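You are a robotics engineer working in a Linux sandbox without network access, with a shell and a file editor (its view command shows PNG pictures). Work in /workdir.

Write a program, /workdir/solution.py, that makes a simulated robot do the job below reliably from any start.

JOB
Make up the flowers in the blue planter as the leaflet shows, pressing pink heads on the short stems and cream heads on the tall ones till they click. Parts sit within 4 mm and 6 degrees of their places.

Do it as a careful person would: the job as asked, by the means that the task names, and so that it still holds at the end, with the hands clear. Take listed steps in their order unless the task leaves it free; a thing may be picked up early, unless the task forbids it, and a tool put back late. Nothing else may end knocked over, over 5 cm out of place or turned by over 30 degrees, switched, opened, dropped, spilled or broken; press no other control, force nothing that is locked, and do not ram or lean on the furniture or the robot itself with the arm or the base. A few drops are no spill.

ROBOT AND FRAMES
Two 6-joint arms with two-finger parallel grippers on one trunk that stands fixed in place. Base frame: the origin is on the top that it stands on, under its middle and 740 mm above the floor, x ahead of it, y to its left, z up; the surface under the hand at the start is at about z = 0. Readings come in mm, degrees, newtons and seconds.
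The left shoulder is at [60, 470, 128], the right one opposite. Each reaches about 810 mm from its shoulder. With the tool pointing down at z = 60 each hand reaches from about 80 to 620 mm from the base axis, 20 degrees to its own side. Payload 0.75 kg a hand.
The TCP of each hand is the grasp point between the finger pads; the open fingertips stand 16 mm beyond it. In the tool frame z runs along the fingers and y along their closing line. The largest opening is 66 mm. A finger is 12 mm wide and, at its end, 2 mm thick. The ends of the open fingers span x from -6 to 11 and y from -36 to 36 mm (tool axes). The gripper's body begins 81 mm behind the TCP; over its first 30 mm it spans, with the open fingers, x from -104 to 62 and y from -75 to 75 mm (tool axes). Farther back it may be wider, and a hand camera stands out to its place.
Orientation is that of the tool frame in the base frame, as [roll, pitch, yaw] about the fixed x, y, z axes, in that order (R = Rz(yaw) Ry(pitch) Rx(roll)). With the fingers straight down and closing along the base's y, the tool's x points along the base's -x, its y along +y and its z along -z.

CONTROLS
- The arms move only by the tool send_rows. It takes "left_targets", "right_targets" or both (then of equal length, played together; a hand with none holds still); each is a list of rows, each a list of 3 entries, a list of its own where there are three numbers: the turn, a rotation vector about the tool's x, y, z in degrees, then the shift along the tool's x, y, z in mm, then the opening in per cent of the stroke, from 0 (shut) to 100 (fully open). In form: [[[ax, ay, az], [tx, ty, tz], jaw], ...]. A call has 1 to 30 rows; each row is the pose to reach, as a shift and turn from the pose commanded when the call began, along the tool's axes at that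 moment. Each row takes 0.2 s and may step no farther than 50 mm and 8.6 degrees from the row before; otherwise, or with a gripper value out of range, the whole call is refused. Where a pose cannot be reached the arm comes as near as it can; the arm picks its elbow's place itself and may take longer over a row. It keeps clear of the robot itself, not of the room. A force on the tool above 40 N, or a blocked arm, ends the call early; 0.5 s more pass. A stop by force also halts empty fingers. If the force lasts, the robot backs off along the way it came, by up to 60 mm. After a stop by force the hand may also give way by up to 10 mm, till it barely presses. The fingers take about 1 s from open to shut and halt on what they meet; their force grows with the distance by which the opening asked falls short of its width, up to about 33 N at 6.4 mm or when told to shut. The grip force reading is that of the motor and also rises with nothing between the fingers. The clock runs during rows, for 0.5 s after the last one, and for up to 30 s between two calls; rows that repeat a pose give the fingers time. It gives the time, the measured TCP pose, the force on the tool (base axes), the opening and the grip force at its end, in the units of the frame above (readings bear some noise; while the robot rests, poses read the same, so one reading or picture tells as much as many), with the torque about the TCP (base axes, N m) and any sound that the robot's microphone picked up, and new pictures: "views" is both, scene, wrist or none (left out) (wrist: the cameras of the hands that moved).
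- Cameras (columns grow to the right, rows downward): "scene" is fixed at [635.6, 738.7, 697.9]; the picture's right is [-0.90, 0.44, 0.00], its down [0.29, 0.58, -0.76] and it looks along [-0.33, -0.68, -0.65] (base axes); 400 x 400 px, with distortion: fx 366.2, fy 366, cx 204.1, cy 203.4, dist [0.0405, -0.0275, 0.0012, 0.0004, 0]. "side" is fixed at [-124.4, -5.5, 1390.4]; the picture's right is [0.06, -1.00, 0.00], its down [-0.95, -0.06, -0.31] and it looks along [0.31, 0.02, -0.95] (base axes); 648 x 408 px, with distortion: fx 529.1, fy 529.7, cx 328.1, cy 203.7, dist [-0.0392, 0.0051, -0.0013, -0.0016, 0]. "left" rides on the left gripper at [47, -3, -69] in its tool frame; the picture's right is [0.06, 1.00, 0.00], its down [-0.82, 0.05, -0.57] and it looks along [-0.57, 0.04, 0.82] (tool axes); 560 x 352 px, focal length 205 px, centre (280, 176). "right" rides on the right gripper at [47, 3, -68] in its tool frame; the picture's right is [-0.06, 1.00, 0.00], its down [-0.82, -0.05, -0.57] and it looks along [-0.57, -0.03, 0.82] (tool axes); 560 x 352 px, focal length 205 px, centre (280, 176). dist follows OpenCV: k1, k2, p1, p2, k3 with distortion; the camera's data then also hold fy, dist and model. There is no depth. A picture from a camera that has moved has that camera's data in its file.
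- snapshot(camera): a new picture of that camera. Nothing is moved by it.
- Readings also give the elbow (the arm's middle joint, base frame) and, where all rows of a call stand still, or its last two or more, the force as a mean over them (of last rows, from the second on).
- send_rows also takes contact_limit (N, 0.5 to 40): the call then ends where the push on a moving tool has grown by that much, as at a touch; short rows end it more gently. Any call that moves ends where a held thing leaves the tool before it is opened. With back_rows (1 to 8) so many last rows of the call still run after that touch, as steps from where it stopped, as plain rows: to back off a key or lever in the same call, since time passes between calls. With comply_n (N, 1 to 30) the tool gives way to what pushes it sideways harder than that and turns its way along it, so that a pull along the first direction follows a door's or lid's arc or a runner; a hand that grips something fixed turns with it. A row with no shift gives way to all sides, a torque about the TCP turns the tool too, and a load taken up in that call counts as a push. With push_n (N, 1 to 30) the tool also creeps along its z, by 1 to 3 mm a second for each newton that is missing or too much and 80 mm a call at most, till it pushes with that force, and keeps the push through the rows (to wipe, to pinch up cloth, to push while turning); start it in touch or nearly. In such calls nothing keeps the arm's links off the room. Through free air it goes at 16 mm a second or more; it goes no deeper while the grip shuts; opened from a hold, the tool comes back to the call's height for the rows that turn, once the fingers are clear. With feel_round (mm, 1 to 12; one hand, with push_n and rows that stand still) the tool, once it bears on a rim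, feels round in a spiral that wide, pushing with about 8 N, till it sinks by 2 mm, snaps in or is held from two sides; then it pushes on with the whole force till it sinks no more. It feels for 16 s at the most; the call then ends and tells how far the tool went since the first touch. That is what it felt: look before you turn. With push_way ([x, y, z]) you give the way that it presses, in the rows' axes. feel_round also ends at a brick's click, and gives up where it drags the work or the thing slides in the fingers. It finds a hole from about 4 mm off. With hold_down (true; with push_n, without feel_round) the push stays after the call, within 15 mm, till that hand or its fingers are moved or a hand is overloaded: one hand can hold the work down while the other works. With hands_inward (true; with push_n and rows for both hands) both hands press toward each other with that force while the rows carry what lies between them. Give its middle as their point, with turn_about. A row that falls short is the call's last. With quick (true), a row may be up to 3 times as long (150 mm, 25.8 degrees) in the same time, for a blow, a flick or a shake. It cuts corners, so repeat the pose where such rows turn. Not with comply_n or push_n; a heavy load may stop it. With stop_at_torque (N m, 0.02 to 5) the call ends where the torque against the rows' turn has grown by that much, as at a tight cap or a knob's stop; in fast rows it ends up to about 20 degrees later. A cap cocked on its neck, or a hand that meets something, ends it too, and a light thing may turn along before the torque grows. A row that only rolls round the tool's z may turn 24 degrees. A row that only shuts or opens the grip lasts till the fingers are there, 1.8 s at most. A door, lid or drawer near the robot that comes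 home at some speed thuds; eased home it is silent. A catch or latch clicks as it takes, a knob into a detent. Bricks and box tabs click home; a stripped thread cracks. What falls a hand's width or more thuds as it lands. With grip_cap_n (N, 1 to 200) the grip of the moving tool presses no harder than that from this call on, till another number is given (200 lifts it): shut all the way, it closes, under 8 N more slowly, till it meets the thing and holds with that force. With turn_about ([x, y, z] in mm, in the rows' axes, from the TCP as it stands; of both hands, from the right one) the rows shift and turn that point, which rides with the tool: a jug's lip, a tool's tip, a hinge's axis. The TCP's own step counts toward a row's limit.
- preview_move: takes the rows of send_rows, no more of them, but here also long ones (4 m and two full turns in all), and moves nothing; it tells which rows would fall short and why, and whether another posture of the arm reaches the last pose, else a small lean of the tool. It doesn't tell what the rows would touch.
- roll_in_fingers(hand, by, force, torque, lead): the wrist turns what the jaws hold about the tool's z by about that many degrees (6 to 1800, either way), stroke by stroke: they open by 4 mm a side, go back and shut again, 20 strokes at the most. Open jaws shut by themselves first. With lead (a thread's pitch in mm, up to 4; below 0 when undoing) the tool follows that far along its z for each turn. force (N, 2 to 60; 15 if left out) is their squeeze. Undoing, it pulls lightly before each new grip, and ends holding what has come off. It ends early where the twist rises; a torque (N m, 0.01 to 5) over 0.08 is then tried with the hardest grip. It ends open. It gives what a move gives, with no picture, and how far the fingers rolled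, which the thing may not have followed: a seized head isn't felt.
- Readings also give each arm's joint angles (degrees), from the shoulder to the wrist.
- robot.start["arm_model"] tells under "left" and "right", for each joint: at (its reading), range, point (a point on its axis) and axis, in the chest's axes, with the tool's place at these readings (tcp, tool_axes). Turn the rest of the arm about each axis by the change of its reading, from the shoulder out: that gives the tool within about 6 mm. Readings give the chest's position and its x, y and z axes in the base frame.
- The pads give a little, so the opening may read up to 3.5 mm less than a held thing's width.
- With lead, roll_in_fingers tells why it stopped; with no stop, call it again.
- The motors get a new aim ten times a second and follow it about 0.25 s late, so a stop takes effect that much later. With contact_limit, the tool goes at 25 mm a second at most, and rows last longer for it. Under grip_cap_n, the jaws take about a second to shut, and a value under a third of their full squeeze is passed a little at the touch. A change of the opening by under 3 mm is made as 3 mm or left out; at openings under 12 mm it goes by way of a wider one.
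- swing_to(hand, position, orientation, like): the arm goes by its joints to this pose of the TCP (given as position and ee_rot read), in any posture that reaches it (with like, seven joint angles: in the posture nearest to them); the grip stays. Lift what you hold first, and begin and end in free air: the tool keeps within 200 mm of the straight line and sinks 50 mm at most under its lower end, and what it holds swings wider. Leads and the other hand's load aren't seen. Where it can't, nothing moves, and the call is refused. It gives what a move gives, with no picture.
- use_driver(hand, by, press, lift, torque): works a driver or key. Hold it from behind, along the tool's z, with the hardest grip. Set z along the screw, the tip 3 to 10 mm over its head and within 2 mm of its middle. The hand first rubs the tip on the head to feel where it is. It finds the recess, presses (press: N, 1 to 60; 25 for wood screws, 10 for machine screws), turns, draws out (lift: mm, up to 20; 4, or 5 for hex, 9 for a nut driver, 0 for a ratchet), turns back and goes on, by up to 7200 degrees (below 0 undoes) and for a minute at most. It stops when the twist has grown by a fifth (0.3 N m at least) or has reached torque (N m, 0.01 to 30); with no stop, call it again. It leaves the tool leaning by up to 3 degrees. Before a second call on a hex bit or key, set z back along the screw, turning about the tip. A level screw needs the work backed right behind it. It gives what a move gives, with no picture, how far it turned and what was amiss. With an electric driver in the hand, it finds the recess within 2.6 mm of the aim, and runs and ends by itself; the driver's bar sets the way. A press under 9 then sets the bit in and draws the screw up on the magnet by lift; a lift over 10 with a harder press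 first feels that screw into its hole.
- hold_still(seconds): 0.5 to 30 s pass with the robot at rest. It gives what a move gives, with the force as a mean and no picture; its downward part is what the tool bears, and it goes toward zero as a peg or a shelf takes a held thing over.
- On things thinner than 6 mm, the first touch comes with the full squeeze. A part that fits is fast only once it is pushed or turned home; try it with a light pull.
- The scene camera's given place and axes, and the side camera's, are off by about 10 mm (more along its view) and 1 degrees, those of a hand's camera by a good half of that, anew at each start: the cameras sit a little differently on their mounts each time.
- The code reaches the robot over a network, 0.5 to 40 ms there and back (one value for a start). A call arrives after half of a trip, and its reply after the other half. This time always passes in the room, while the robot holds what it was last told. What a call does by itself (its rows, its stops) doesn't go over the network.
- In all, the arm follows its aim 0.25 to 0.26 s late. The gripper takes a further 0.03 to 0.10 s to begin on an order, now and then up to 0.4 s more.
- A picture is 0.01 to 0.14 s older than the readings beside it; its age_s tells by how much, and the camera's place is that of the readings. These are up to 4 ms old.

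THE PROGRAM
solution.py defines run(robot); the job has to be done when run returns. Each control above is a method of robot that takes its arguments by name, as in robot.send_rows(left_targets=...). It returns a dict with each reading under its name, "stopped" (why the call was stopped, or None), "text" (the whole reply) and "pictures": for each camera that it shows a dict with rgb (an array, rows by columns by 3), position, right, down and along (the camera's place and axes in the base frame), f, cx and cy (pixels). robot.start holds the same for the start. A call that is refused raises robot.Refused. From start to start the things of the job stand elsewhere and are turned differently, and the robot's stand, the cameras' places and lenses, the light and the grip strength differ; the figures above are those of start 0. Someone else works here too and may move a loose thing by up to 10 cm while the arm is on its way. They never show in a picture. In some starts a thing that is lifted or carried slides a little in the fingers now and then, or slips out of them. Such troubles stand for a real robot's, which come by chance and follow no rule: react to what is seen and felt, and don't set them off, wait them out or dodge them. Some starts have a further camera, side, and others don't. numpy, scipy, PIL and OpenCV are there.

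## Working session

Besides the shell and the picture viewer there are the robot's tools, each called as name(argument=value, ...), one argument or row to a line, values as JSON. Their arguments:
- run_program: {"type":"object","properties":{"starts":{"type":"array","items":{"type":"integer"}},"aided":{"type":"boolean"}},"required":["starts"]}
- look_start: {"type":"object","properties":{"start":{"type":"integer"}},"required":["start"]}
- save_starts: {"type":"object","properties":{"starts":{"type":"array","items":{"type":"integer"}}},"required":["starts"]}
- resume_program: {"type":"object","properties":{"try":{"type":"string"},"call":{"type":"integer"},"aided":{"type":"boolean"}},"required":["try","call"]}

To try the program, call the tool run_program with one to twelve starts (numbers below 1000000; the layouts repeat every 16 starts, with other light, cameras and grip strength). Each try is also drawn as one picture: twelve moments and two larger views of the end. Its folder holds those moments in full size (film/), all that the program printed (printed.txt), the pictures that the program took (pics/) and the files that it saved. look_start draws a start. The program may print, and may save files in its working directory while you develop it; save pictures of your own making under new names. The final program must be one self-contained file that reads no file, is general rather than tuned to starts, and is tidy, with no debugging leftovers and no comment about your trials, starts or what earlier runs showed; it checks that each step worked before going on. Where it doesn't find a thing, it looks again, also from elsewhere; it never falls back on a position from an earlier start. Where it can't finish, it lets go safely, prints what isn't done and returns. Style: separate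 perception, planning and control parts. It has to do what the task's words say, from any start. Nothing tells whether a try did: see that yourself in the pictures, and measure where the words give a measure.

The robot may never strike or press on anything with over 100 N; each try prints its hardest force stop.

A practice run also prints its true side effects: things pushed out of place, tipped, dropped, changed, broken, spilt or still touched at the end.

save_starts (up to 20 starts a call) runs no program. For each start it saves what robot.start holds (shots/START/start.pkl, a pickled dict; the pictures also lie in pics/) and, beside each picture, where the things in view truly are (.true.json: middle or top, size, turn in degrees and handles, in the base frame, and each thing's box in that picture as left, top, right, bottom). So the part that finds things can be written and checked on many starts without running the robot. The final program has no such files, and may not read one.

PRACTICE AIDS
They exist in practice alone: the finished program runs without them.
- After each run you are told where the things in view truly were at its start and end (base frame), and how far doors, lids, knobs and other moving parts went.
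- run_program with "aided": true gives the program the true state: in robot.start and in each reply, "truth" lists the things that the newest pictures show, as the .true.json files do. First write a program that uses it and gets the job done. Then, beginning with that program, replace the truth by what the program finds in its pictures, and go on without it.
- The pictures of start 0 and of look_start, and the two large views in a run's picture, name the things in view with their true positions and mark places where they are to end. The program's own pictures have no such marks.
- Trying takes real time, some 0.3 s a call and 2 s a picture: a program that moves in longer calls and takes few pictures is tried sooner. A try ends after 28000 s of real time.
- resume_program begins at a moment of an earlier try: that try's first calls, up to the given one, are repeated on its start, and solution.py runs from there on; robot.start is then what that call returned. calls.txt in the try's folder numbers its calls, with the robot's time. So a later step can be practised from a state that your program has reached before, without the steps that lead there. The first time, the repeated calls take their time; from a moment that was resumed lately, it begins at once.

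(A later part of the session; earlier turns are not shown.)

View /workdir/v/a.png

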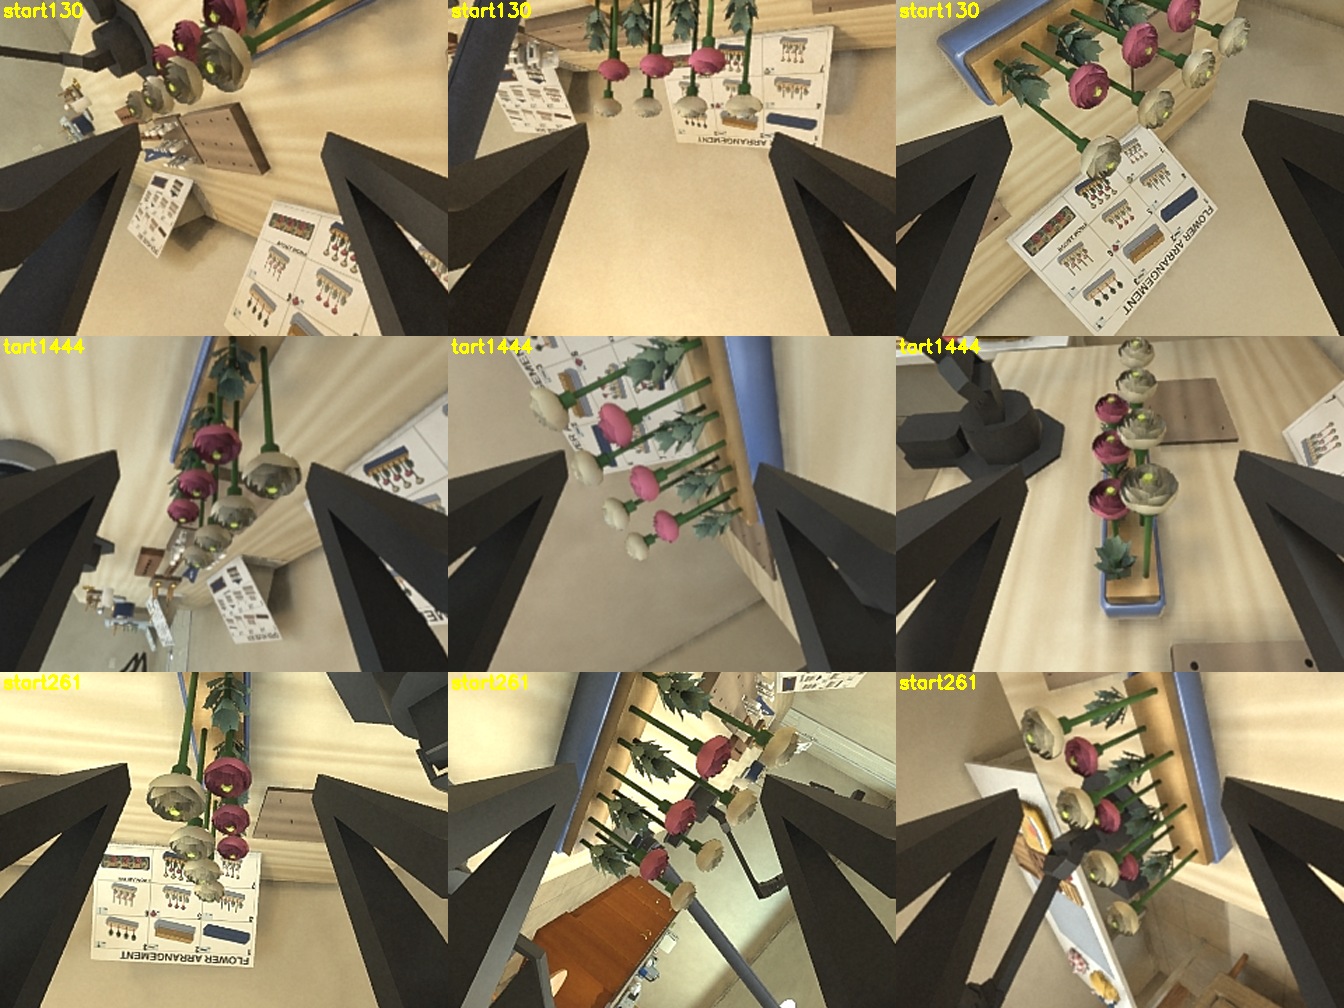

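View /workdir/v/b.png

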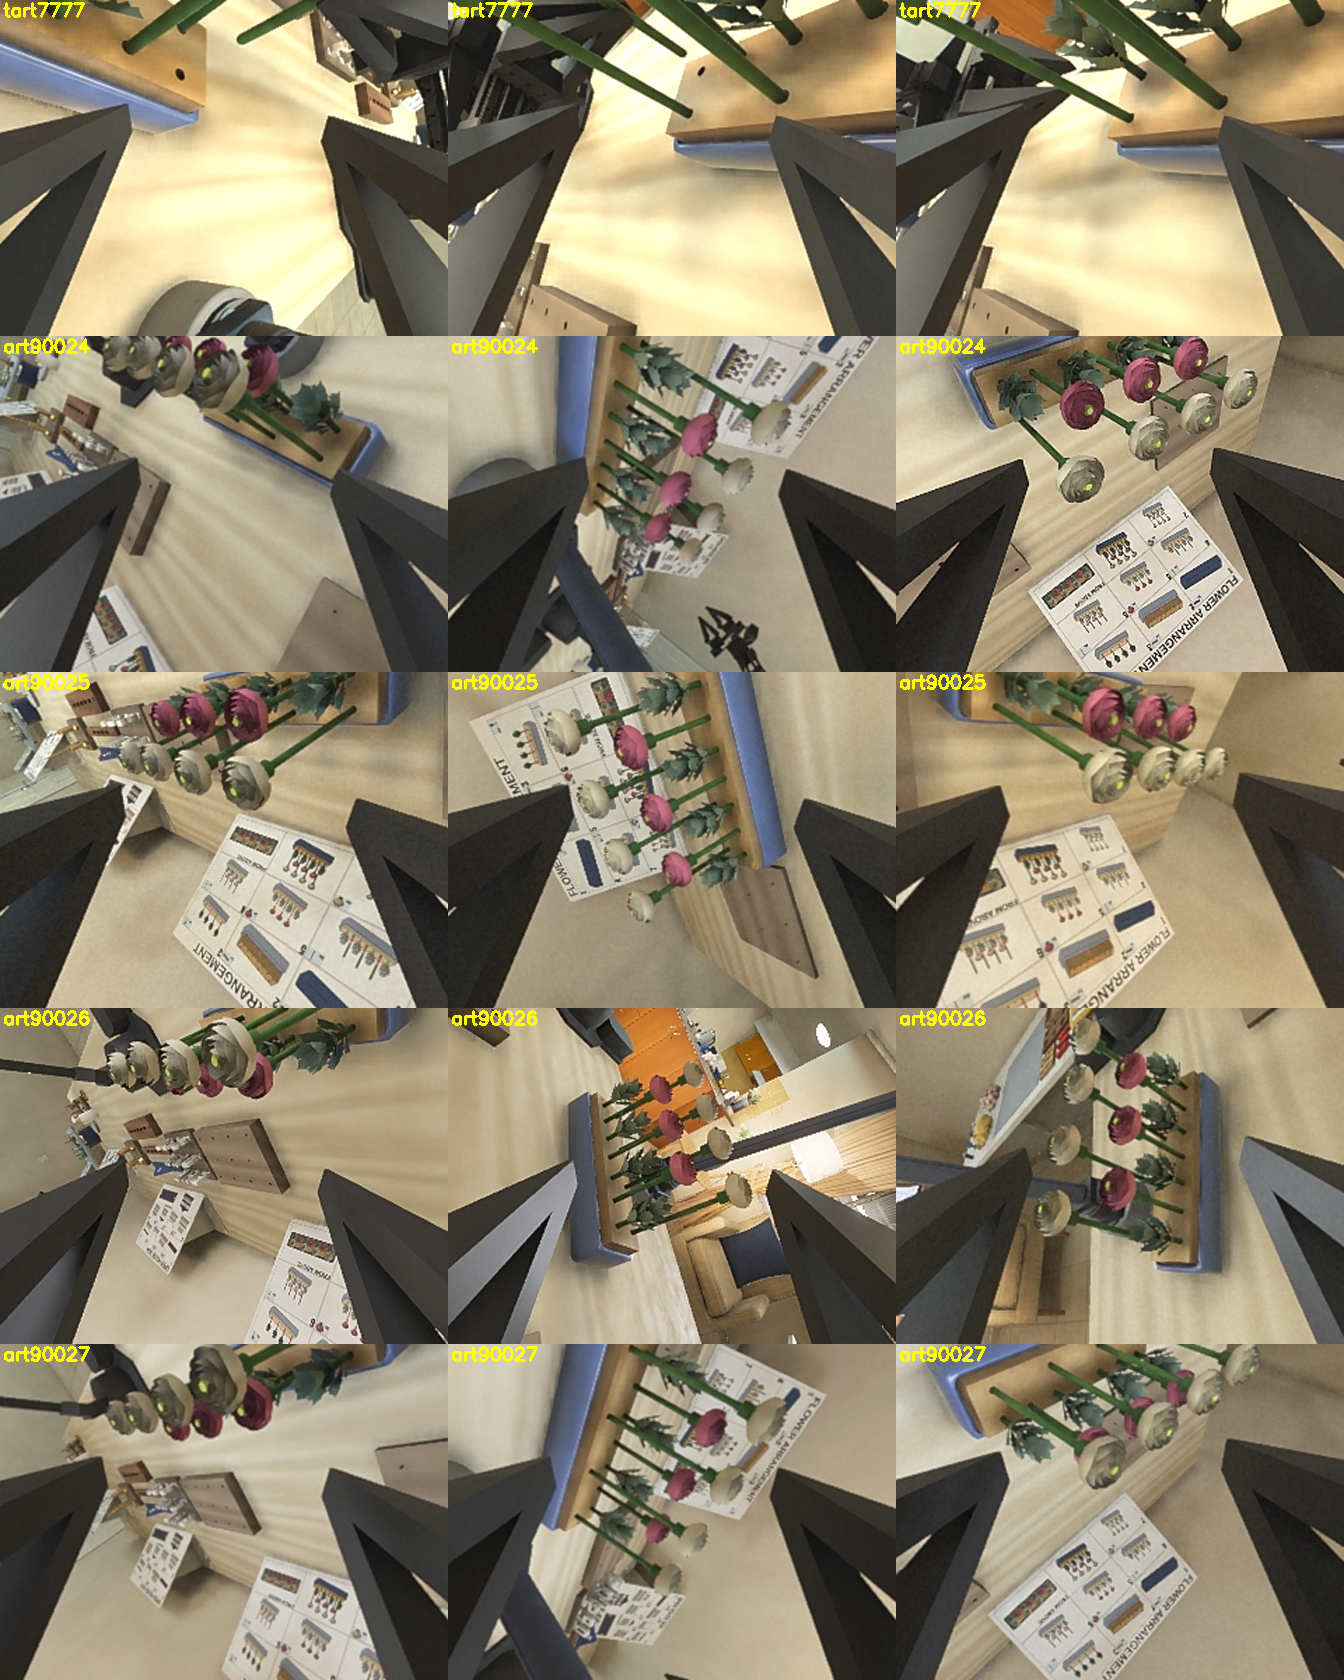

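```bash
cd /workdir && ls runs/053_start7777 runs/053_start7777/film && wc -l runs/053_start7777/calls.txt && head -30 runs/053_start7777/calls.txt | cut -c1-220 && cat src/i_rig.py
```

```text
runs/053_start7777:
calls.txt
film
film.png
pics
printed.txt
solution.py

runs/053_start7777/film:
00_0s.png
01_44s.png
02_94s.png
03_165s.png
04_245s.png
05_392s.png
06_585s.png
07_904s.png
08_1065s.png
09_1250s.png
10_1537s.png
11_1736s.png
1052 runs/053_start7777/calls.txt
1 0.8 s swing_to
2 2.5 s send_rows
3 3.3 s swing_to
4 4.8 s send_rows
5 7.8 s send_rows
6 10.8 s send_rows
7 11.9 s send_rows
8 17.6 s send_rows
9 17.6 s snapshot
10 19.8 s send_rows
11 19.8 s snapshot
12 21.9 s send_rows
13 22.0 s snapshot
14 25.1 s send_rows
15 25.1 s snapshot
16 28.1 s send_rows
17 28.1 s snapshot
18 30.2 s send_rows
19 30.2 s snapshot
20 35.0 s send_rows
21 35.0 s snapshot
22 38.5 s send_rows
23 38.5 s snapshot
24 41.8 s send_rows
25 41.9 s snapshot
26 44.2 s send_rows
27 44.2 s snapshot
28 46.0 s send_rows
29 46.0 s snapshot
30 48.4 s send_rows
from h_arm import *
# ======================================================================================
# Control: both arms in the room, and looking about with their cameras
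# ======================================================================================

# Postures (of the left arm) from which the cameras see all of the table, high above anything on it.
SURVEY = np.array([
    [-33, -39, 112, 15, 78, 120], [-68, -16, 92, 25, 77, 121], [-69, 3, 71, 41, 101, 97], [-32, 14, 58, -24, 87, 78],
    [4, 7, 60, 2, 97, 81], [14, -25, 97, 3, 101, 124], [35, -40, 113, -35, 89, 15], [15, -26, 109, -45, 100, -69],
    [46, -24, 108, -47, 92, -111], [98, -23, 108, -43, 101, -85], [65, -16, 102, -40, 76, -107],
    [36, -2, 86, -37, 79, -91], [-22, 25, 51, -50, 99, -78], [-23, 9, 74, -44, 82, -123],
    [-57, -24, 105, -39, 70, -106], [-96, -29, 100, 22, 94, -93], [-112, -34, 111, 40, 92, -70]]) * DEG
RAISE = np.array([0, -14, 4, 0, 0, 0]) * DEG


class Rig:
    """Both arms, and what is known of the room."""

    def __init__(self, robot):
        self.link = Link(robot)
        self.arms = {hand: Arm(self.link, hand) for hand in SIDE}
        self.room = self.planner = None
        self.chance = np.random.default_rng(0)

    @property
    def holder(self):
        return next((arm for arm in self.arms.values() if arm.held), None)

    def other(self, arm):
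        return self.arms[OTHER[arm.hand]]

    def check_hold(self, arm):
        """Raises a setback if the arm has lost what it held, or has come to hold it by a wrong spot."""
        if arm.held and not is_held_width(arm.held.kind, arm.opening):
            arm.grip(0)
            if arm.opening < EMPTY_WIDTH:
                lost, arm.held = Thing(arm.held.kind, arm.tool @ arm.held.frame), None
                raise Setback(f'the {lost.kind} is not in the fingers', lost.middle)
            if arm.tries_left >= 0:
                arm.tries_left = -1
                raise Setback(f'the {arm.held.kind} has slipped in the fingers')

    def expect(self, arm, done, text):
        self.check_hold(arm)
        if not done:
            raise Setback(f'the {arm.hand} arm was held up {text}')

    def route(self, arm, goal):
        """The corners of a free way to a posture, if need be back along the arm's trail; None if there is none."""
        upright = arm.held.axis if arm.held and arm.held.kind == 'block' else None
        space = self.planner.space(arm.hand, (), self.other(arm).solids())
        way = functools.partial(space.route, chance=self.chance, opening=arm.opening, load=arm.load, upright=upright)
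        corners, parked = way(arm.q, goal), mirrored(arm.hand, PARK)
        if corners is None:
            onward = way(parked, goal)
            back = onward and (way(arm.q, parked, through=arm.trail) or way(arm.q, parked))
            corners = back and back + onward
        return corners

    def move(self, arm, goal, corners=None):
        """Takes an arm to a posture by a free way; it goes on where a row merely falls short."""
        for tries_left in (2, 1, 0):
            if np.abs(arm.q - goal).max() < 1.5 * DEG:
                return
            corners = corners or self.route(arm, goal)
            if corners is None:
                raise Setback(f'the {arm.hand} arm has no free way')
            log('move', arm.hand, (np.array(corners) / DEG).round().astype(int).tolist())  # dev
            arm.trail += [arm.q, *corners]
            done, corners = arm.travel(corners, 0.6 if arm.held else 0.85), None
            log('   off', (arm.q - goal) / DEG)  # dev
            self.expect(arm, done or tries_left and not self.link.reply['stopped'], 'on its way')
            if done:
                return

    def slide(self, arm, tool, step=12.0):
        """Takes the tool to a pose on a straight line."""
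        self.expect(arm, arm.go_straight(tool, step), 'on a straight move')

    def park(self, arm):
        self.move(arm, mirrored(arm.hand, PARK))
        arm.trail.clear()

    def screens(self, skip=(), arms=()):
        """What may hide something from a camera."""
        return (self.room.TRUNK + [solid for thing in self.room.things if thing not in skip for solid in thing.solids()]
                + [solid for arm in arms for solid in arm.model.solids(arm.q, arm.opening)])

    def turn_to(self, arm, sight):
        """Brings a free hand to where its camera has this sight; false if there is no such place."""
        other = self.other(arm)
        screens = self.screens(sight.skip, [other]) + self.room.sheets
        for posture in self.planner.viewpoints(arm.hand, sight, screens, other.solids(), arm.q):
            corners = self.route(arm, posture)
            if corners:
                if arm.opening < FULL_OPENING - 4:
                    arm.grip(FULL_OPENING)
                self.move(arm, posture, corners)
                log('viewpoint', arm.hand, (carry(arm.tool, arm.model.mount[:3, 3]) - sight.points.mean(0)).round())  # dev
                return True
        return False

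    def sweep(self, jitter):
        """Pictures from all the survey postures, each moved at random by about so many degrees."""
        views = []
        for arm in self.arms.values():
            if not arm.held:
                arm.grip(FULL_OPENING)
                for posture in SURVEY:
                    change = self.chance.normal(size=6) * jitter * DEG * [1, 0, 0, 1, 1, 2]
                    self.expect(arm, arm.travel([mirrored(arm.hand, posture + change)]), 'while looking about')
                    views.append(arm.look())
                self.expect(arm, arm.travel([mirrored(arm.hand, PARK)]), 'while looking about')
        return views

    def first_survey(self):
        """Calibrates the arms by the pictures of a sweep, and finds the room and the parts in them."""
        for arm in self.arms.values():
            self.expect(arm, arm.travel([arm.q + RAISE]), 'while rising')
        for arm in self.arms.values():
            self.expect(arm, arm.travel([mirrored(arm.hand, PARK)]), 'while rising')
        views = self.sweep(0)
        if not Calibration(list(self.link.models.values()), views).fit():
            views += self.sweep(3)
            if not Calibration(list(self.link.models.values()), views).fit():
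                raise Setback('the cameras could not be calibrated')
        for hand, model in self.link.models.items():
            model.table_colour = measure_table_colour([view for view in views if view.hand == hand])
        self.room = Room(views)
        self.room.take_in(views, WORK_LOW, WORK_HIGH)
        self.level_on_table(views)
        self.room.mark_out()
        self.planner = Planner(self.link.models, self.room)

    def level_on_table(self, views):
        """Makes the table the level zero, going by the block, whose height is known."""
        for block in self.room.of_kind('block'):
            height = fit_thing(block, views, 3).frame[2, 3]
            log('table at', height)  # dev
            if block.axis[2] > 0.999 and abs(height) < 8:
                for model in self.link.models.values():
                    model.footing = shifted(model.footing, -height * UP)
                for thing in self.room.things:
                    thing.frame = shifted(thing.frame, -height * UP)
                    thing.settled()

    def take_in(self, views, low, high):
        self.room.take_in(views, low, high, [arm.held.kind for arm in self.arms.values() if arm.held])
        self.room.mark_out()

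    def survey(self):
        """Looks over all of the table again."""
        for arm in self.arms.values():
            self.park(arm)
        self.take_in(self.sweep(3), WORK_LOW, WORK_HIGH)

    def views_of(self, sight, most):
        """Pictures from several sides, taken by the free hands, the nearer one first."""
        views, target, slopes = [], sight.points.mean(0), np.array(sight.slopes)
        for arm in self.arms.values():
            self.park(arm)
        for arm in sorted(self.arms.values(), key=lambda arm: norm(shoulder(arm.hand) - target)):
            for change in (0, -20, 15, -10)[:most // 2 + 1]:
                sight.slopes = slopes + change
                if not arm.held and len(views) < most and self.turn_to(arm, sight):
                    views.append(arm.look())
                    sight.used.append(views[-1].eye)
            self.park(arm)
        return views

    def look_around(self, point, radius=150.0):
        """Looks from several sides at what lies round a point; false if there are too few places to do so from."""
        centre, reach = np.r_[point[:2], 30], np.array([radius, radius, 1e3])
        points = centre + np.vstack([0 * UP, radius / 2 * heading(np.arange(4) * np.pi / 2)])
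        views = self.views_of(Sight(points, (270, 330, 400, 480), (60, 48, 72)), 6)
        if len(views) >= 3:
            self.take_in(views, np.maximum(centre - reach, WORK_LOW), np.minimum(centre + reach, WORK_HIGH))
        log('found', [(t.kind, t.middle.round(), t.axis.round(2)) for t in self.room.things if norm(t.middle - centre) < radius * 1.4 and not t.fitted])  # dev
        return len(views) >= 3
```

```bash
cd /workdir && cat src/k_job.py && cat src/g_plan.py
```

```text
from j_skills import *
# ======================================================================================
# The job, in the leaflet's order
# ======================================================================================

STEPS = [(kind, hole) for kind, holes in (
    ('block', [None]), ('sprig', [0, 2, 4, 6]), ('short stem', [1, 3, 5]), ('pink head', [1, 3, 5]),
    ('tall stem', [7, 8, 9, 10]), ('cream head', [7, 8, 9, 10])) for hole in holes]
MOST_SETBACKS, MOST_SETBACKS_IN_ALL = 10, 70
# Setbacks, and what pictures without the expected content may cause in the numerical work.
FAULTS = (Setback, ArithmeticError, LookupError, ValueError, cv2.error)
SEARCH_SPOTS = np.array([[x, y, 0] for x in (230, 500) for y in (0, 270, -270, 540)], float)


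class Missing(Setback):
    """A part that is needed is not known to be anywhere."""

    def __init__(self, kind):
        super().__init__(f'no loose {kind} is in sight')
        self.kind = kind


class Job:
    """Fills the places one by one, recovers from setbacks, and checks the result."""

    def __init__(self, robot):
        self.rig = Rig(robot)
        self.skills = Skills(self.rig)
        self.done, self.within_reach, self.searched_in_vain, self.setbacks = {}, set(), [], 0

    def loose(self, kind):
        return [thing for thing in self.rig.room.of_kind(kind) if not thing.fitted]

    def place_of(self, kind, hole, done):
        """Where a part belongs; None if what it goes into or onto is not among the steps done."""
        if kind == 'block':
            if not self.loose('planter'):
                raise Missing('planter')
            planter = self.loose('planter')[0]
            for block in self.loose('block'):
                planter.frame = laid_level(planter.frame, pose(planter.at(0), block.frame[:3, :3]))
            return Place(kind, planter, PLANTER_RIM * UP, PLANTER_RIM - PLANTER_FLOOR)
        if 'head' in kind:
            stem = done.get(('short stem' if kind == 'pink head' else 'tall stem', hole))
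            return stem and Place(kind, stem, LENGTH[stem.kind] * UP, PEG_LENGTH)
        block = done.get(('block', None))
        return block and Place(kind, block, HOLES[hole] + BLOCK_SIZE[2] * UP, BLOCK_SIZE[2])

    def in_the_way(self, place):
        """Loose parts that lie in or on the planter, or on the block that is to go into it."""
        boxes = [Solid(box.frame @ pose(LENGTH[box.kind] * UP), [*size[:2] / 2, 14]) for box, size in
                 [(place.base, PLANTER_SIZE - 6)] + [(block, BLOCK_SIZE - 6) for block in self.loose('block')]]
        boxes += [Solid(place.base.frame @ pose(25 * UP), BLOCK_SIZE / 2)]
        return [thing for thing in self.rig.room.things if thing.kind not in ('planter', 'block')
                and (clearance(boxes, thing.balls()[:, :3], 30) - thing.balls()[:, 3]).min() < 0]

    def hemmed_in(self):
        """Loose parts that would be much harder to take in their turn, when more stands in the planter."""
        planner, planned, hemmed = self.rig.planner, dict(self.done), []
        for kind, steps in itertools.groupby(STEPS, lambda step: step[0]):
            for step in steps:
                planned[step] = planned.get(step) or self.place_of(*step, planned).part()
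            gone = [thing for earlier, _ in planned for thing in self.loose(earlier)]
            added = [part for part in planned.values() if part and not part.fitted]
            for thing in self.loose(kind):
                if thing not in self.within_reach:
                    later = planner.pick_cost(thing, gone, added)
                    if later > GOOD_COST / 2 and later > planner.pick_cost(thing) + 3:
                        hemmed.append(thing)
                    else:
                        self.within_reach.add(thing)
        return hemmed

    def choose(self, things, goal):
        """The thing that gets to the goal best, and how."""
        planner, options = self.rig.planner, []
        picks = {thing: planner.all_picks(thing) for thing in things}
        for plan in [planner.transfer] * bool(goal) + [planner.best_transfer]:
            options += [(thing, plan(thing, goal, picks[thing])) for thing in things if picks[thing]]
            options = [option for option in options if option[1]]
            if any(transfer.cost < GOOD_COST + 3 for _, transfer in options):
                break
        return min(options, key=lambda option: option[1].cost, default=(None, None))

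    @contextlib.contextmanager
    def trying(self, *motions):
        """Has the motions shunned from now on if they end in a setback."""
        try:
            yield
        except Setback:
            self.rig.planner.shun(*motions)
            raise

    def fetch(self, place):
        """Picks up a part for a place, or first one that has to be moved to a spare place."""
        urgent = self.in_the_way(place) if place.kind == 'block' else self.hemmed_in()
        things = [thing for thing in urgent if thing.kind != place.kind] or urgent or self.loose(place.kind)
        if not things:
            raise Missing(place.kind)
        thing, transfer = self.choose(things, place.goal() if things[0].kind == place.kind else None)
        self.within_reach.update(things if thing is None else [thing])
        if thing is None:
            thing = things[self.rig.chance.integers(len(things))]
            raise Setback(f'no way to take a {thing.kind} was found', thing.middle)
        log('PICK', thing.kind, thing.middle.round(), transfer.pick.hand, round(transfer.pick.cost, 1), round(transfer.cost, 1), 'handover' * bool(transfer.handover), 'relay' * (not transfer.goal.fitted))  # dev
        with self.trying(transfer.pick):
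            self.skills.pick(thing, transfer.pick)

    def ways_on(self, arm, place):
        """Transfers for the held part, the best first: to the place, to rest on the table, or down just as it hangs.

        It goes to the table if it isn't for that place, or if it had better be gripped anew.
        """
        planner, held = self.rig.planner, arm.held
        holding = Motion(arm.hand, Grip(held.kind, inverse(held.frame)), arm.opening, None, 0.0)
        if place and held.kind == place.kind and arm.tries_left > 0:
            yield planner.best_transfer(held, place.goal(), [holding])
        if arm.tries_left > -2:
            yield planner.best_transfer(held, None, [holding])
        yield planner.lay_down(held, holding)

    def bring(self, arm, place):
        """Takes the held part a step toward a place; gives it once fitted.

        A part that is put down after trouble may have sat otherwise than it seemed, so it is looked at anew.
        """
        held, skills = arm.held, self.skills
        transfer = next(filter(None, self.ways_on(arm, place)), None)
        arm.tries_left -= 1
        if transfer is None:
            raise Setback(f'no way to go on with the {held.kind} was found')
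        log('HOLD', held.kind, arm.hand, round(transfer.cost, 1), 'handover' * bool(transfer.handover), 'relay' * (not transfer.goal.fitted))  # dev
        with self.trying(*transfer.handover or [transfer.place]):
            if transfer.handover:
                skills.hand_over(*transfer.handover)
                return None
            if not transfer.goal.fitted:
                part = skills.put_down(transfer.place)
                self.within_reach.add(part)
                if arm.tries_left < 0:
                    self.rig.look_around(part.middle)
                return None
            part = skills.fit(place, transfer.place)
        with contextlib.suppress(Setback):
            part.fitted = skills.check_fitted(part, self.rig.other(arm))
        if not part.fitted:
            self.rig.room.things.remove(part)
            raise Setback(f'the {part.kind} is not to be seen in its place', part.middle)
        return part

    def advance(self, place):
        """Takes the next step toward filling a place; gives the part once it is fitted."""
        for thing in self.loose(place.kind):
            if place.holds(thing) and 'head' not in place.kind:
                return place.settle(thing)
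        try:
            return self.bring(self.rig.holder, place) if self.rig.holder else self.fetch(place)
        except Taken:
            part = place.settle(place.part())
            part.home = False
            self.rig.room.things.append(part)
            return part

    def search(self, kind):
        """Looks for a part, first over all of the table, then from nearer by, spot by spot; false if in vain."""
        if self.searched_in_vain.count(kind) < 2:
            self.rig.survey()
            for spot in SEARCH_SPOTS:
                if not self.loose(kind):
                    self.rig.look_around(spot)
            self.searched_in_vain += [kind] * (not self.loose(kind))
        return bool(self.loose(kind))

    def recover(self, setback):
        """Looks again at where a setback happened; false if there is no use in going on."""
        rig = self.rig
        for arm in rig.arms.values():
            if not arm.held and arm.opening < 15:
                arm.grip(25)
        if isinstance(setback, Missing):
            return self.search(setback.kind)
        racked = len(rig.room.racked())
        if setback.where is not None and not rig.look_around(setback.where):
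            rig.survey()
        elif len(rig.room.racked()) < racked and not rig.holder:
            rig.survey()
        if isinstance(setback, Astray):
            self.inspect()
        return True

    def fill(self, kind, hole):
        """Fits one part, trying again after setbacks; gives the part, or None if it has to give up."""
        self.rig.planner.shunned.clear()
        most, trouble = min(self.setbacks + MOST_SETBACKS, MOST_SETBACKS_IN_ALL), None
        for _ in range(4 * MOST_SETBACKS):
            if self.setbacks >= most:
                break
            try:
                setback, trouble = trouble, None
                if setback and not self.recover(setback):
                    break
                place = self.place_of(kind, hole, self.done)
                part = place and self.advance(place)
                if part or not place:
                    return part
            except FAULTS as fault:
                print(f'{kind}: {fault}')
                log('SETBACK', fault if isinstance(fault, Setback) else 'CRASH ' + __import__('traceback').format_exc())  # dev
                self.setbacks, trouble = self.setbacks + 1, fault if isinstance(fault, Setback) else None
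        return None

    def fill_all(self):
        """Always goes on with the first step that isn't done, till each is done or has failed twice."""
        failed = []
        while True:
            step = next((step for step in STEPS if not self.done.get(step) and failed.count(step) < 2), None)
            if step is None:
                return
            log('STEP', *step, job=self)  # dev
            self.done[step] = self.fill(*step)
            failed += [step] * (not self.done[step])

    def clear_hands(self):
        """Puts down what is still held, and parks both arms."""
        rig = self.rig
        for _ in range(4):
            if rig.holder:
                with contextlib.suppress(*FAULTS):
                    self.bring(rig.holder, None)
        if rig.holder:
            with contextlib.suppress(Setback):
                self.skills.lower_and_release(rig.holder)
        for arm in 2 * list(rig.arms.values()):
            with contextlib.suppress(Setback):
                rig.park(arm)

    def come_undone(self, block):
        """The steps whose parts are seen, from several sides, not to be in their places."""
        rig, undone = self.rig, []
        points = carry(block.frame, [[x, 0, z] for x in (-105, 105) for z in (60, 190)])
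        views = rig.views_of(Sight(points, (330, 400, 480), (35, 25, 45), rig.room.arrangement()), 3)
        for step, part in self.done.items():
            verdicts = [shows_part(view, part, rig.screens([part])) for view in views if part]
            if not any(verdicts) and verdicts.count(False) > 1:
                undone.append(step)
        log('INSPECT', len(views), undone)  # dev
        return undone

    def inspect(self):
        """Forgets the parts that are not in the arrangement, even after its own place has been found anew."""
        block = self.done.get(('block', None))
        if not block or not self.come_undone(block):
            return
        self.rig.look_around(block.middle, 200)
        undone = self.come_undone(block)
        for step in undone:
            print(f'{step[0]}: it is no longer to be seen in its place')
            self.rig.room.things.remove(self.done.pop(step))
        if undone:
            self.rig.look_around(block.middle, 200)

    def report(self):
        """Prints what isn't done."""
        faults = []
        for kind, hole in STEPS:
            part, name = self.done.get((kind, hole)), kind if hole is None else f'{kind} at hole {hole + 1}'
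            if not part or not part.home:
                faults.append(f'{name} ({"on its stem, but not known to be home" if part else "not fitted"})')
        print('Not done: ' + ', '.join(faults) if faults else 'The arrangement is made up.')

    def run(self):
        try:
            if self.rig.planner is None:
                self.rig.first_survey()
            self.fill_all()
            self.clear_hands()
            log('STEP', 'inspect', job=self)  # dev
            self.inspect()
            self.fill_all()
        except FAULTS as fault:
            print(f'Giving up: {fault}')
            log('CRASH', __import__('traceback').format_exc())  # dev
        if self.rig.planner:
            self.clear_hands()
        self.report()


def run(robot):
    Job(robot).run()
from f_room import *
# ======================================================================================
# Planning
# ======================================================================================

PARK, ALOFT = np.array([[15, -30, 100, 0, 90, 0], [15, -30, 65, 0, 80, 0]]) * DEG
GOOD_COST, WORST_COST = 9.0, 40.0
# Finger openings on the way to a part (usual, and where room is tight), and what shut fingers read round it.
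OPENING = {'block': (66, 66), 'sprig': (32, 22), 'stem': (30, 20), 'head': (64, 52)}
EMPTY_WIDTH = 0.6
HELD_WIDTH = {'block': (53, 62), 'sprig': (EMPTY_WIDTH, 9), 'stem': (EMPTY_WIDTH, 9), 'head': (35, 46)}
# The stations of a motion, as (back along the fingers, up) from the pose in which the part is gripped.
PICK_WAY = ((70, 0), (30, 0), (0, 0), (0, 25), (0, 60))
PLACE_WAY = ((0, 70), (0, 35), (0, 0), (20, 0), (50, 0))
HANDOVER_WAY = ((60, 0), (0, 0))
AT_PART = 2


def is_held_width(kind, opening):
    least, most = HELD_WIDTH[family(kind)]
    return least <= opening < most


def mirrored(hand, q):
    """A posture of the left arm, as the same posture of either arm."""
    return q * (SIDE[hand] ** np.array([1, 0, 0, 1, 0, 1]))
< truncated lines 316-471 >
...s)) < 2)]

    def route(self, start, goal, chance, opening, load=NO_LOAD, upright=None, through=None):
        """The corners of a free way, chosen among the postures in through if these are given; None if none is found.

        Upright is a direction in the tool frame that has to keep pointing up.
        """
        ends = self.gaps(np.array([start, goal]), opening, load)

        def free(q, margin):
            centres, hard, soft = self.gaps(q, opening, load)
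            gain = margin / 120 * norm(centres[:, None] - ends[0]) - 1.5
            good = np.all([(gap >= np.minimum(margin, (at_ends + gain).min(1))).all(1)
                           for gap, at_ends in ((hard, ends[1]), (soft, ends[2]))], 0)
            return good if upright is None else good & ((self.model.tool(q)[:, :3, :3] @ upright)[:, 2] > 0.93)

        for margin, wish_for_height in ((30, 0), (30, 3), (18, 0), (18, 3), (8, 1)):
            points = np.array([start, goal, *through]) if through else self.waypoints(start, goal, chance)
            points = points[free(points, margin) | (np.arange(len(points)) < 2)]
            low = wish_for_height * np.maximum(1 - self.model.tool(points)[:, 2, 3] / 600, 0)
            lengths, checked = travel_cost(points[:, None], points) * (1 + low + low[:, None]) + 0.2, set()
            while len(checked) < max(150, len(through or ()) ** 2):
                far, onward = dijkstra(lengths, indices=1, return_predecessors=True)
                if np.isinf(far[0]):
                    break
                way = [0]
                while way[-1] != 1:
                    way.append(onward[way[-1]])
                legs = [leg for leg in zip(way, way[1:]) if leg not in checked]
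                if not legs:
                    return list(points[way[1:]])
                for a, b in legs:
                    checked.add((a, b))
                    count = 3 + int(travel_cost(points[a], points[b]) / (1.7 * DEG))
                    if not free(np.linspace(points[a], points[b], count), margin).all():
                        lengths[a, b] = lengths[b, a] = 0
                        break
        return None


class Goal:
    """Where a part is to be let go: frames, each with a cost; fitted tells that it goes into or onto another."""

    def __init__(self, frames, fitted, costs=0.0):
        self.frames, self.fitted, self.costs = frames, fitted, costs


class Transfer:
    """How a part gets from where it is to a goal: a pick, perhaps a handover (give, take), and a placing."""

    def __init__(self, goal, pick, place, handover=None):
        self.goal, self.pick, self.place, self.handover = goal, pick, place, handover
        self.cost = pick.cost + place.cost + (sum(motion.cost for motion in handover) / 2 + 4 if handover else 0)


class Sight:
    """Points to be looked at, from one of some ranges and slopes (degrees), the first ones preferred.

    A new view should cross those from the used eyes, differ from the useless ones, and not have the backdrop
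    (solids) behind the points. The things in skip hide nothing.
    """

    def __init__(self, points, ranges, slopes, skip=(), backdrop=()):
        self.points, self.ranges, self.slopes, self.skip, self.backdrop = points, ranges, slopes, skip, backdrop
        self.used, self.useless = [], []


def hand_gap_cost(kind, first, seconds):
    """How near two hands come that hold a part with these tool poses."""
    balls = np.vstack([finger_balls(OPENING[family(kind)][0]), finger_balls(HELD_WIDTH[family(kind)][0])] + [PALM])
    fingers, costs = 2 * FINGER_BALLS, []
    for second in seconds:
        gaps = cdist(carry(first, balls[:, :3]), carry(second, balls[:, :3])) - balls[:, 3] - balls[:, 3:]
        costs.append(squeeze(gaps[:fingers, :fingers].min(), 3, 12) + squeeze(gaps[fingers:, fingers:].min(), 15, 55)
                     + squeeze(min(gaps[fingers:, :fingers].min(), gaps[:fingers, fingers:].min()), 8, 30))
    return np.array(costs)


class Planner:
    """Chooses hands, grips and postures."""

    def __init__(self, models, room):
        self.models, self.room, self.shunned = models, room, []

    def shun(self, *motions):
        """Makes later plans keep away from tool poses in which something has gone wrong."""
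        for motion in motions:
            self.shunned.append((motion.hand, self.models[motion.hand].tool(motion.postures[:AT_PART + 1][-1])))

    def space(self, hand, skip=(), other_arm=None):
        """other_arm gives the other arm's solids; left out, that arm is parked."""
        if other_arm is None:
            other_arm = self.models[OTHER[hand]].solids(mirrored(OTHER[hand], PARK), 40)
        return Space(self.models[hand], self.room, self.room.solids(skip) + other_arm,
                     [tool for its_hand, tool in self.shunned if its_hand == hand])

    @staticmethod
    def spun(thing, step):
        """The frames in which a loose thing may be taken to lie."""
        frame = thing.frame if thing.kind == 'block' else upright_frame(thing.at(0), thing.axis)
        return frame @ spins_for(thing.kind, step)

    def picks(self, hand, thing, fine):
        kind = family(thing.kind)
        motions = self.space(hand, [thing]).motions(self.spun(thing, 7.5 if fine else 15), grips_for(thing.kind, fine),
                                                    PICK_WAY, OPENING[kind][fine], shut=HELD_WIDTH[kind][0])
        for motion in motions:
            motion.cost += motion.grip.hold_cost + fine
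        return motions

    def adjusted_pick(self, thing, pick):
        """The pick that is most like an earlier one, for the thing as it is now seen to lie."""
        space = self.space(pick.hand, [thing])
        space.shunned = []
        return space.motions(self.spun(thing, 2), [pick.grip], PICK_WAY, pick.opening, pick.postures[0], 8,
                             HELD_WIDTH[family(thing.kind)][0])[0]

    def all_picks(self, thing):
        """Both hands' ways to pick a thing up; they are sought more finely where none is good."""
        picks = []
        for fine in (False, True):
            if not any(pick.cost < GOOD_COST / 2 for pick in picks):
                picks += [pick for hand in SIDE for pick in self.picks(hand, thing, fine)]
        return [pick for pick in picks if pick.cost < WORST_COST]

    def pick_cost(self, thing, gone=(), added=()):
        """What the best pick of a thing costs, with some things taken out of the room and others added."""
        present = self.room.things
        self.room.things = [other for other in present if other not in gone] + list(added)
        try:
            return min((pick.cost for pick in self.all_picks(thing)), default=WORST_COST)
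        finally:
            self.room.things = present

    def places(self, hand, thing, goal, grips):
        motions = self.space(hand, [thing]).motions(goal.frames, grips, PLACE_WAY, OPENING[family(thing.kind)][1],
                                                    frame_costs=goal.costs)
        for motion in motions:
            motion.cost += motion.grip.fit_cost * goal.fitted
        return motions

    def handover(self, thing, goal, picks, places):
        """The best transfer by one of these picks, a handover in the air, and one of these placings."""
        kind, skip, spins, pairs = thing.kind, [thing], spins_for(thing.kind, 30), []
        for pick, place in itertools.product(picks, places):
            costs = hand_gap_cost(kind, pick.grip.tool, spins @ place.grip.tool) + place.grip.hold_cost
            pairs += [(pick.cost + place.cost + costs[k], costs[k], pick, place, spins[k]) for k in costs.argsort()[:2]]
        chance = np.random.default_rng(0)
        middles = chance.uniform([200, -260, 150], [430, 260, 340], (700, 3))
        frames = pose(middles, Rotation.random(700, chance).as_matrix()) @ pose(-LENGTH[kind] / 2 * UP)
        load = Thing(kind, np.eye(4)).balls()
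        load_cost = squeeze(clearance(self.room.solids(skip), carry(frames, load[:, :3]), 70).min(1), 40, 70)
        opening, best = OPENING[family(kind)][0], None
        for total, gap_cost, pick, place, spin in sorted(pairs, key=lambda pair: pair[0])[:6]:
            if total > (best.cost - 4 if best else WORST_COST):
                break
            (q_give, give_cost), (q_take, take_cost) = (
                self.space(motion.hand, skip, []).costs(stations(frames @ tool, HANDOVER_WAY), opening, None, 15)
                for motion, tool in ((pick, pick.grip.tool), (place, spin @ place.grip.tool)))
            cost = give_cost + take_cost + load_cost + frames[:, 2, 3] / 300
            for k in cost.argsort()[:20]:
                giver = self.models[pick.hand].solids(q_give[k, -1], opening)
                centres, radii = self.models[place.hand].balls(q_take[k, -1], opening)
                if cost[k] < WORST_COST and min((clearance(giver, centres, 99) - radii)[HAND_BALLS:].min(),
                                                (clearance(giver[2:], centres, 99) - radii).min()) > 40:
                    both = (Motion(pick.hand, pick.grip, opening, q_give[k], cost[k]),
                            Motion(place.hand, place.grip, opening, q_take[k], 2 * gap_cost))
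                    best = cheapest([Transfer(goal, pick, place, both)] + [best] * (best is not None))
                    break
        return best

    def transfer(self, thing, goal, picks):
        """The best way to bring a thing to a goal by one of the picks; None if there is none."""
        picks = sorted(picks, key=lambda pick: pick.cost)
        options = []
        for hand in SIDE:
            own = [pick for pick in picks if pick.hand == hand]
            if own:
                places = self.places(hand, thing, goal, [pick.grip for pick in own])
                options += [Transfer(goal, pick, place) for pick, place in zip(own, places)]
        if thing.kind != 'block' and not any(option.cost < picks[0].cost + 6 for option in options):
            for hand in sorted({OTHER[pick.hand] for pick in picks}):
                places = self.places(hand, thing, goal, grips_for(thing.kind))
                options.append(self.handover(thing, goal, [pick for pick in picks if pick.hand != hand][:24],
                                             sorted(places, key=lambda place: place.cost + place.grip.hold_cost)[:8]))
        return cheapest(option for option in options if option and option.cost < WORST_COST)

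    def spare_places(self, thing, lies):
        """Goals in which a thing lies in one of these ways on bare table, the roomiest and handiest first."""
        frames = (pose(lattice([140, -420, 0], [520, 420, 0], 30.0).reshape(-1, 1, 3)) @ lies).reshape(-1, 4, 4)
        balls = Thing(thing.kind, np.eye(4)).balls()
        solids = self.room.solids([thing]) + [self.room.clutter]
        solids += [Solid(planter.frame, PLANTER_SIZE / 2, 40) for planter in self.room.of_kind('planter')]
        gaps = (clearance(solids, carry(frames, balls[:, :3]), 90) - balls[:, 3]).min(1)
        cost = squeeze(gaps, 12, 60) + norm(frames[:, :2, 3] - [300, 0]) / 250
        while cost.min() < 5:
            frame = frames[cost.argmin()]
            yield Goal(frame @ spins_for(thing.kind), False)
            cost[cost.argmin()] = np.inf
            cost += 1.5 * np.exp(-(norm(frames[:, :3, 3] - frame[:3, 3]) / 100) ** 2)

    def relay(self, thing, goal, picks):
        """A transfer to a spare place from which the thing can go on to the goal, if one is given."""
        best, was = None, thing.frame
        for spare in itertools.islice(self.spare_places(thing, resting_frames(thing.kind)), 5):
            first = self.transfer(thing, spare, picks)
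            thing.frame = spare.frames[0]
            second = first and goal and self.transfer(thing, goal, self.all_picks(thing))
            thing.frame = was
            if first and (second or not goal):
                first.cost += (second.cost if second else 0) + 5
                best = cheapest([first] + [best] * (best is not None))
                if best.cost < cheapest(picks).cost + 12 and not best.handover:
                    break
        return best

    def lay_down(self, held, holding):
        """A transfer that takes a held part to a spare place just as it hangs in fingers that point down."""
        height = max(held.balls()[:, 2:].sum(1).max(), 22)
        lies = pose(height * UP, tool_axes(np.arange(8) * 45 * DEG, 0)) @ held.frame
        options = [Transfer(spare, holding, self.places(holding.hand, held, spare, [holding.grip])[0])
                   for spare in itertools.islice(self.spare_places(held, lies), 5)]
        return cheapest(option for option in options if option.cost < WORST_COST)

    def best_transfer(self, thing, goal, picks):
        """Straight to the goal where that goes well, else by way of a spare place."""
        best = self.transfer(thing, goal, picks) if goal and picks else None
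        if picks and (best is None or best.cost > cheapest(picks).cost + 12):
            best = cheapest(option for option in (best, self.relay(thing, goal, picks)) if option)
        return best

    def viewpoints(self, hand, sight, screens, other_arm, now):
        """Postures from which a hand's camera has this sight, the best first."""
        target, model = sight.points.mean(0), self.models[hand]
        far, slope, side, roll, off = (grid.ravel() for grid in np.meshgrid(
            sight.ranges, sight.slopes, np.arange(0, 360, 15), np.arange(0, 360, 60), [13, 28]))
        looks = tool_axes(side * DEG, (90 - slope) * DEG, roll * DEG)
        eyes, axes = target - far[:, None] * looks[..., 2], looks @ axis_turn(1, off * DEG)
        tools = pose(eyes - axes @ model.mount[:3, 3], axes)
        cost = 2.5 * far / sight.ranges[0] + np.abs(slope - sight.slopes[0]) / 20
        for eye in sight.used:
            apart = norm(np.cross(unit((eye - target) * [1, 1, 0.5]), unit((eyes - target) * [1, 1, 0.5])))
            cost += 2 / (0.05 + apart ** 2)
        for eye in sight.useless:
            cost += 8 * np.exp(-(norm(unit(eye - target) - unit(eyes - target)) / (20 * DEG)) ** 2)
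        spots, which = np.unique(eyes.round(1), axis=0, return_inverse=True)
        x, y, z = np.moveaxis((sight.points - eyes[:, None]) @ axes, -1, 0)
        down, aside = np.arctan2(-x, z) / DEG, np.abs(y) / np.hypot(x, z)
        past_fingers = (down > 0) & (down < 60) & (aside < np.where(down < 23, 0.9, 0.25))
        cost += 12 * (1 - (in_sight(spots[:, None], sight.points, screens, 2.5)[which] & past_fingers).mean(1))
        if sight.backdrop:
            behind = in_sight(2 * sight.points - spots[:, None], sight.points, sight.backdrop, 2.5)
            cost += 4 * (1 - behind.mean(1))[which]
        q, more = self.space(hand, (), other_arm).costs(tools[:, None], FULL_OPENING, now, 22)
        cost += np.where(more < GOOD_COST, more, np.inf)
        return [q[k, 0] for k in cost.argsort()[:16:4] if np.isfinite(cost[k])]
```

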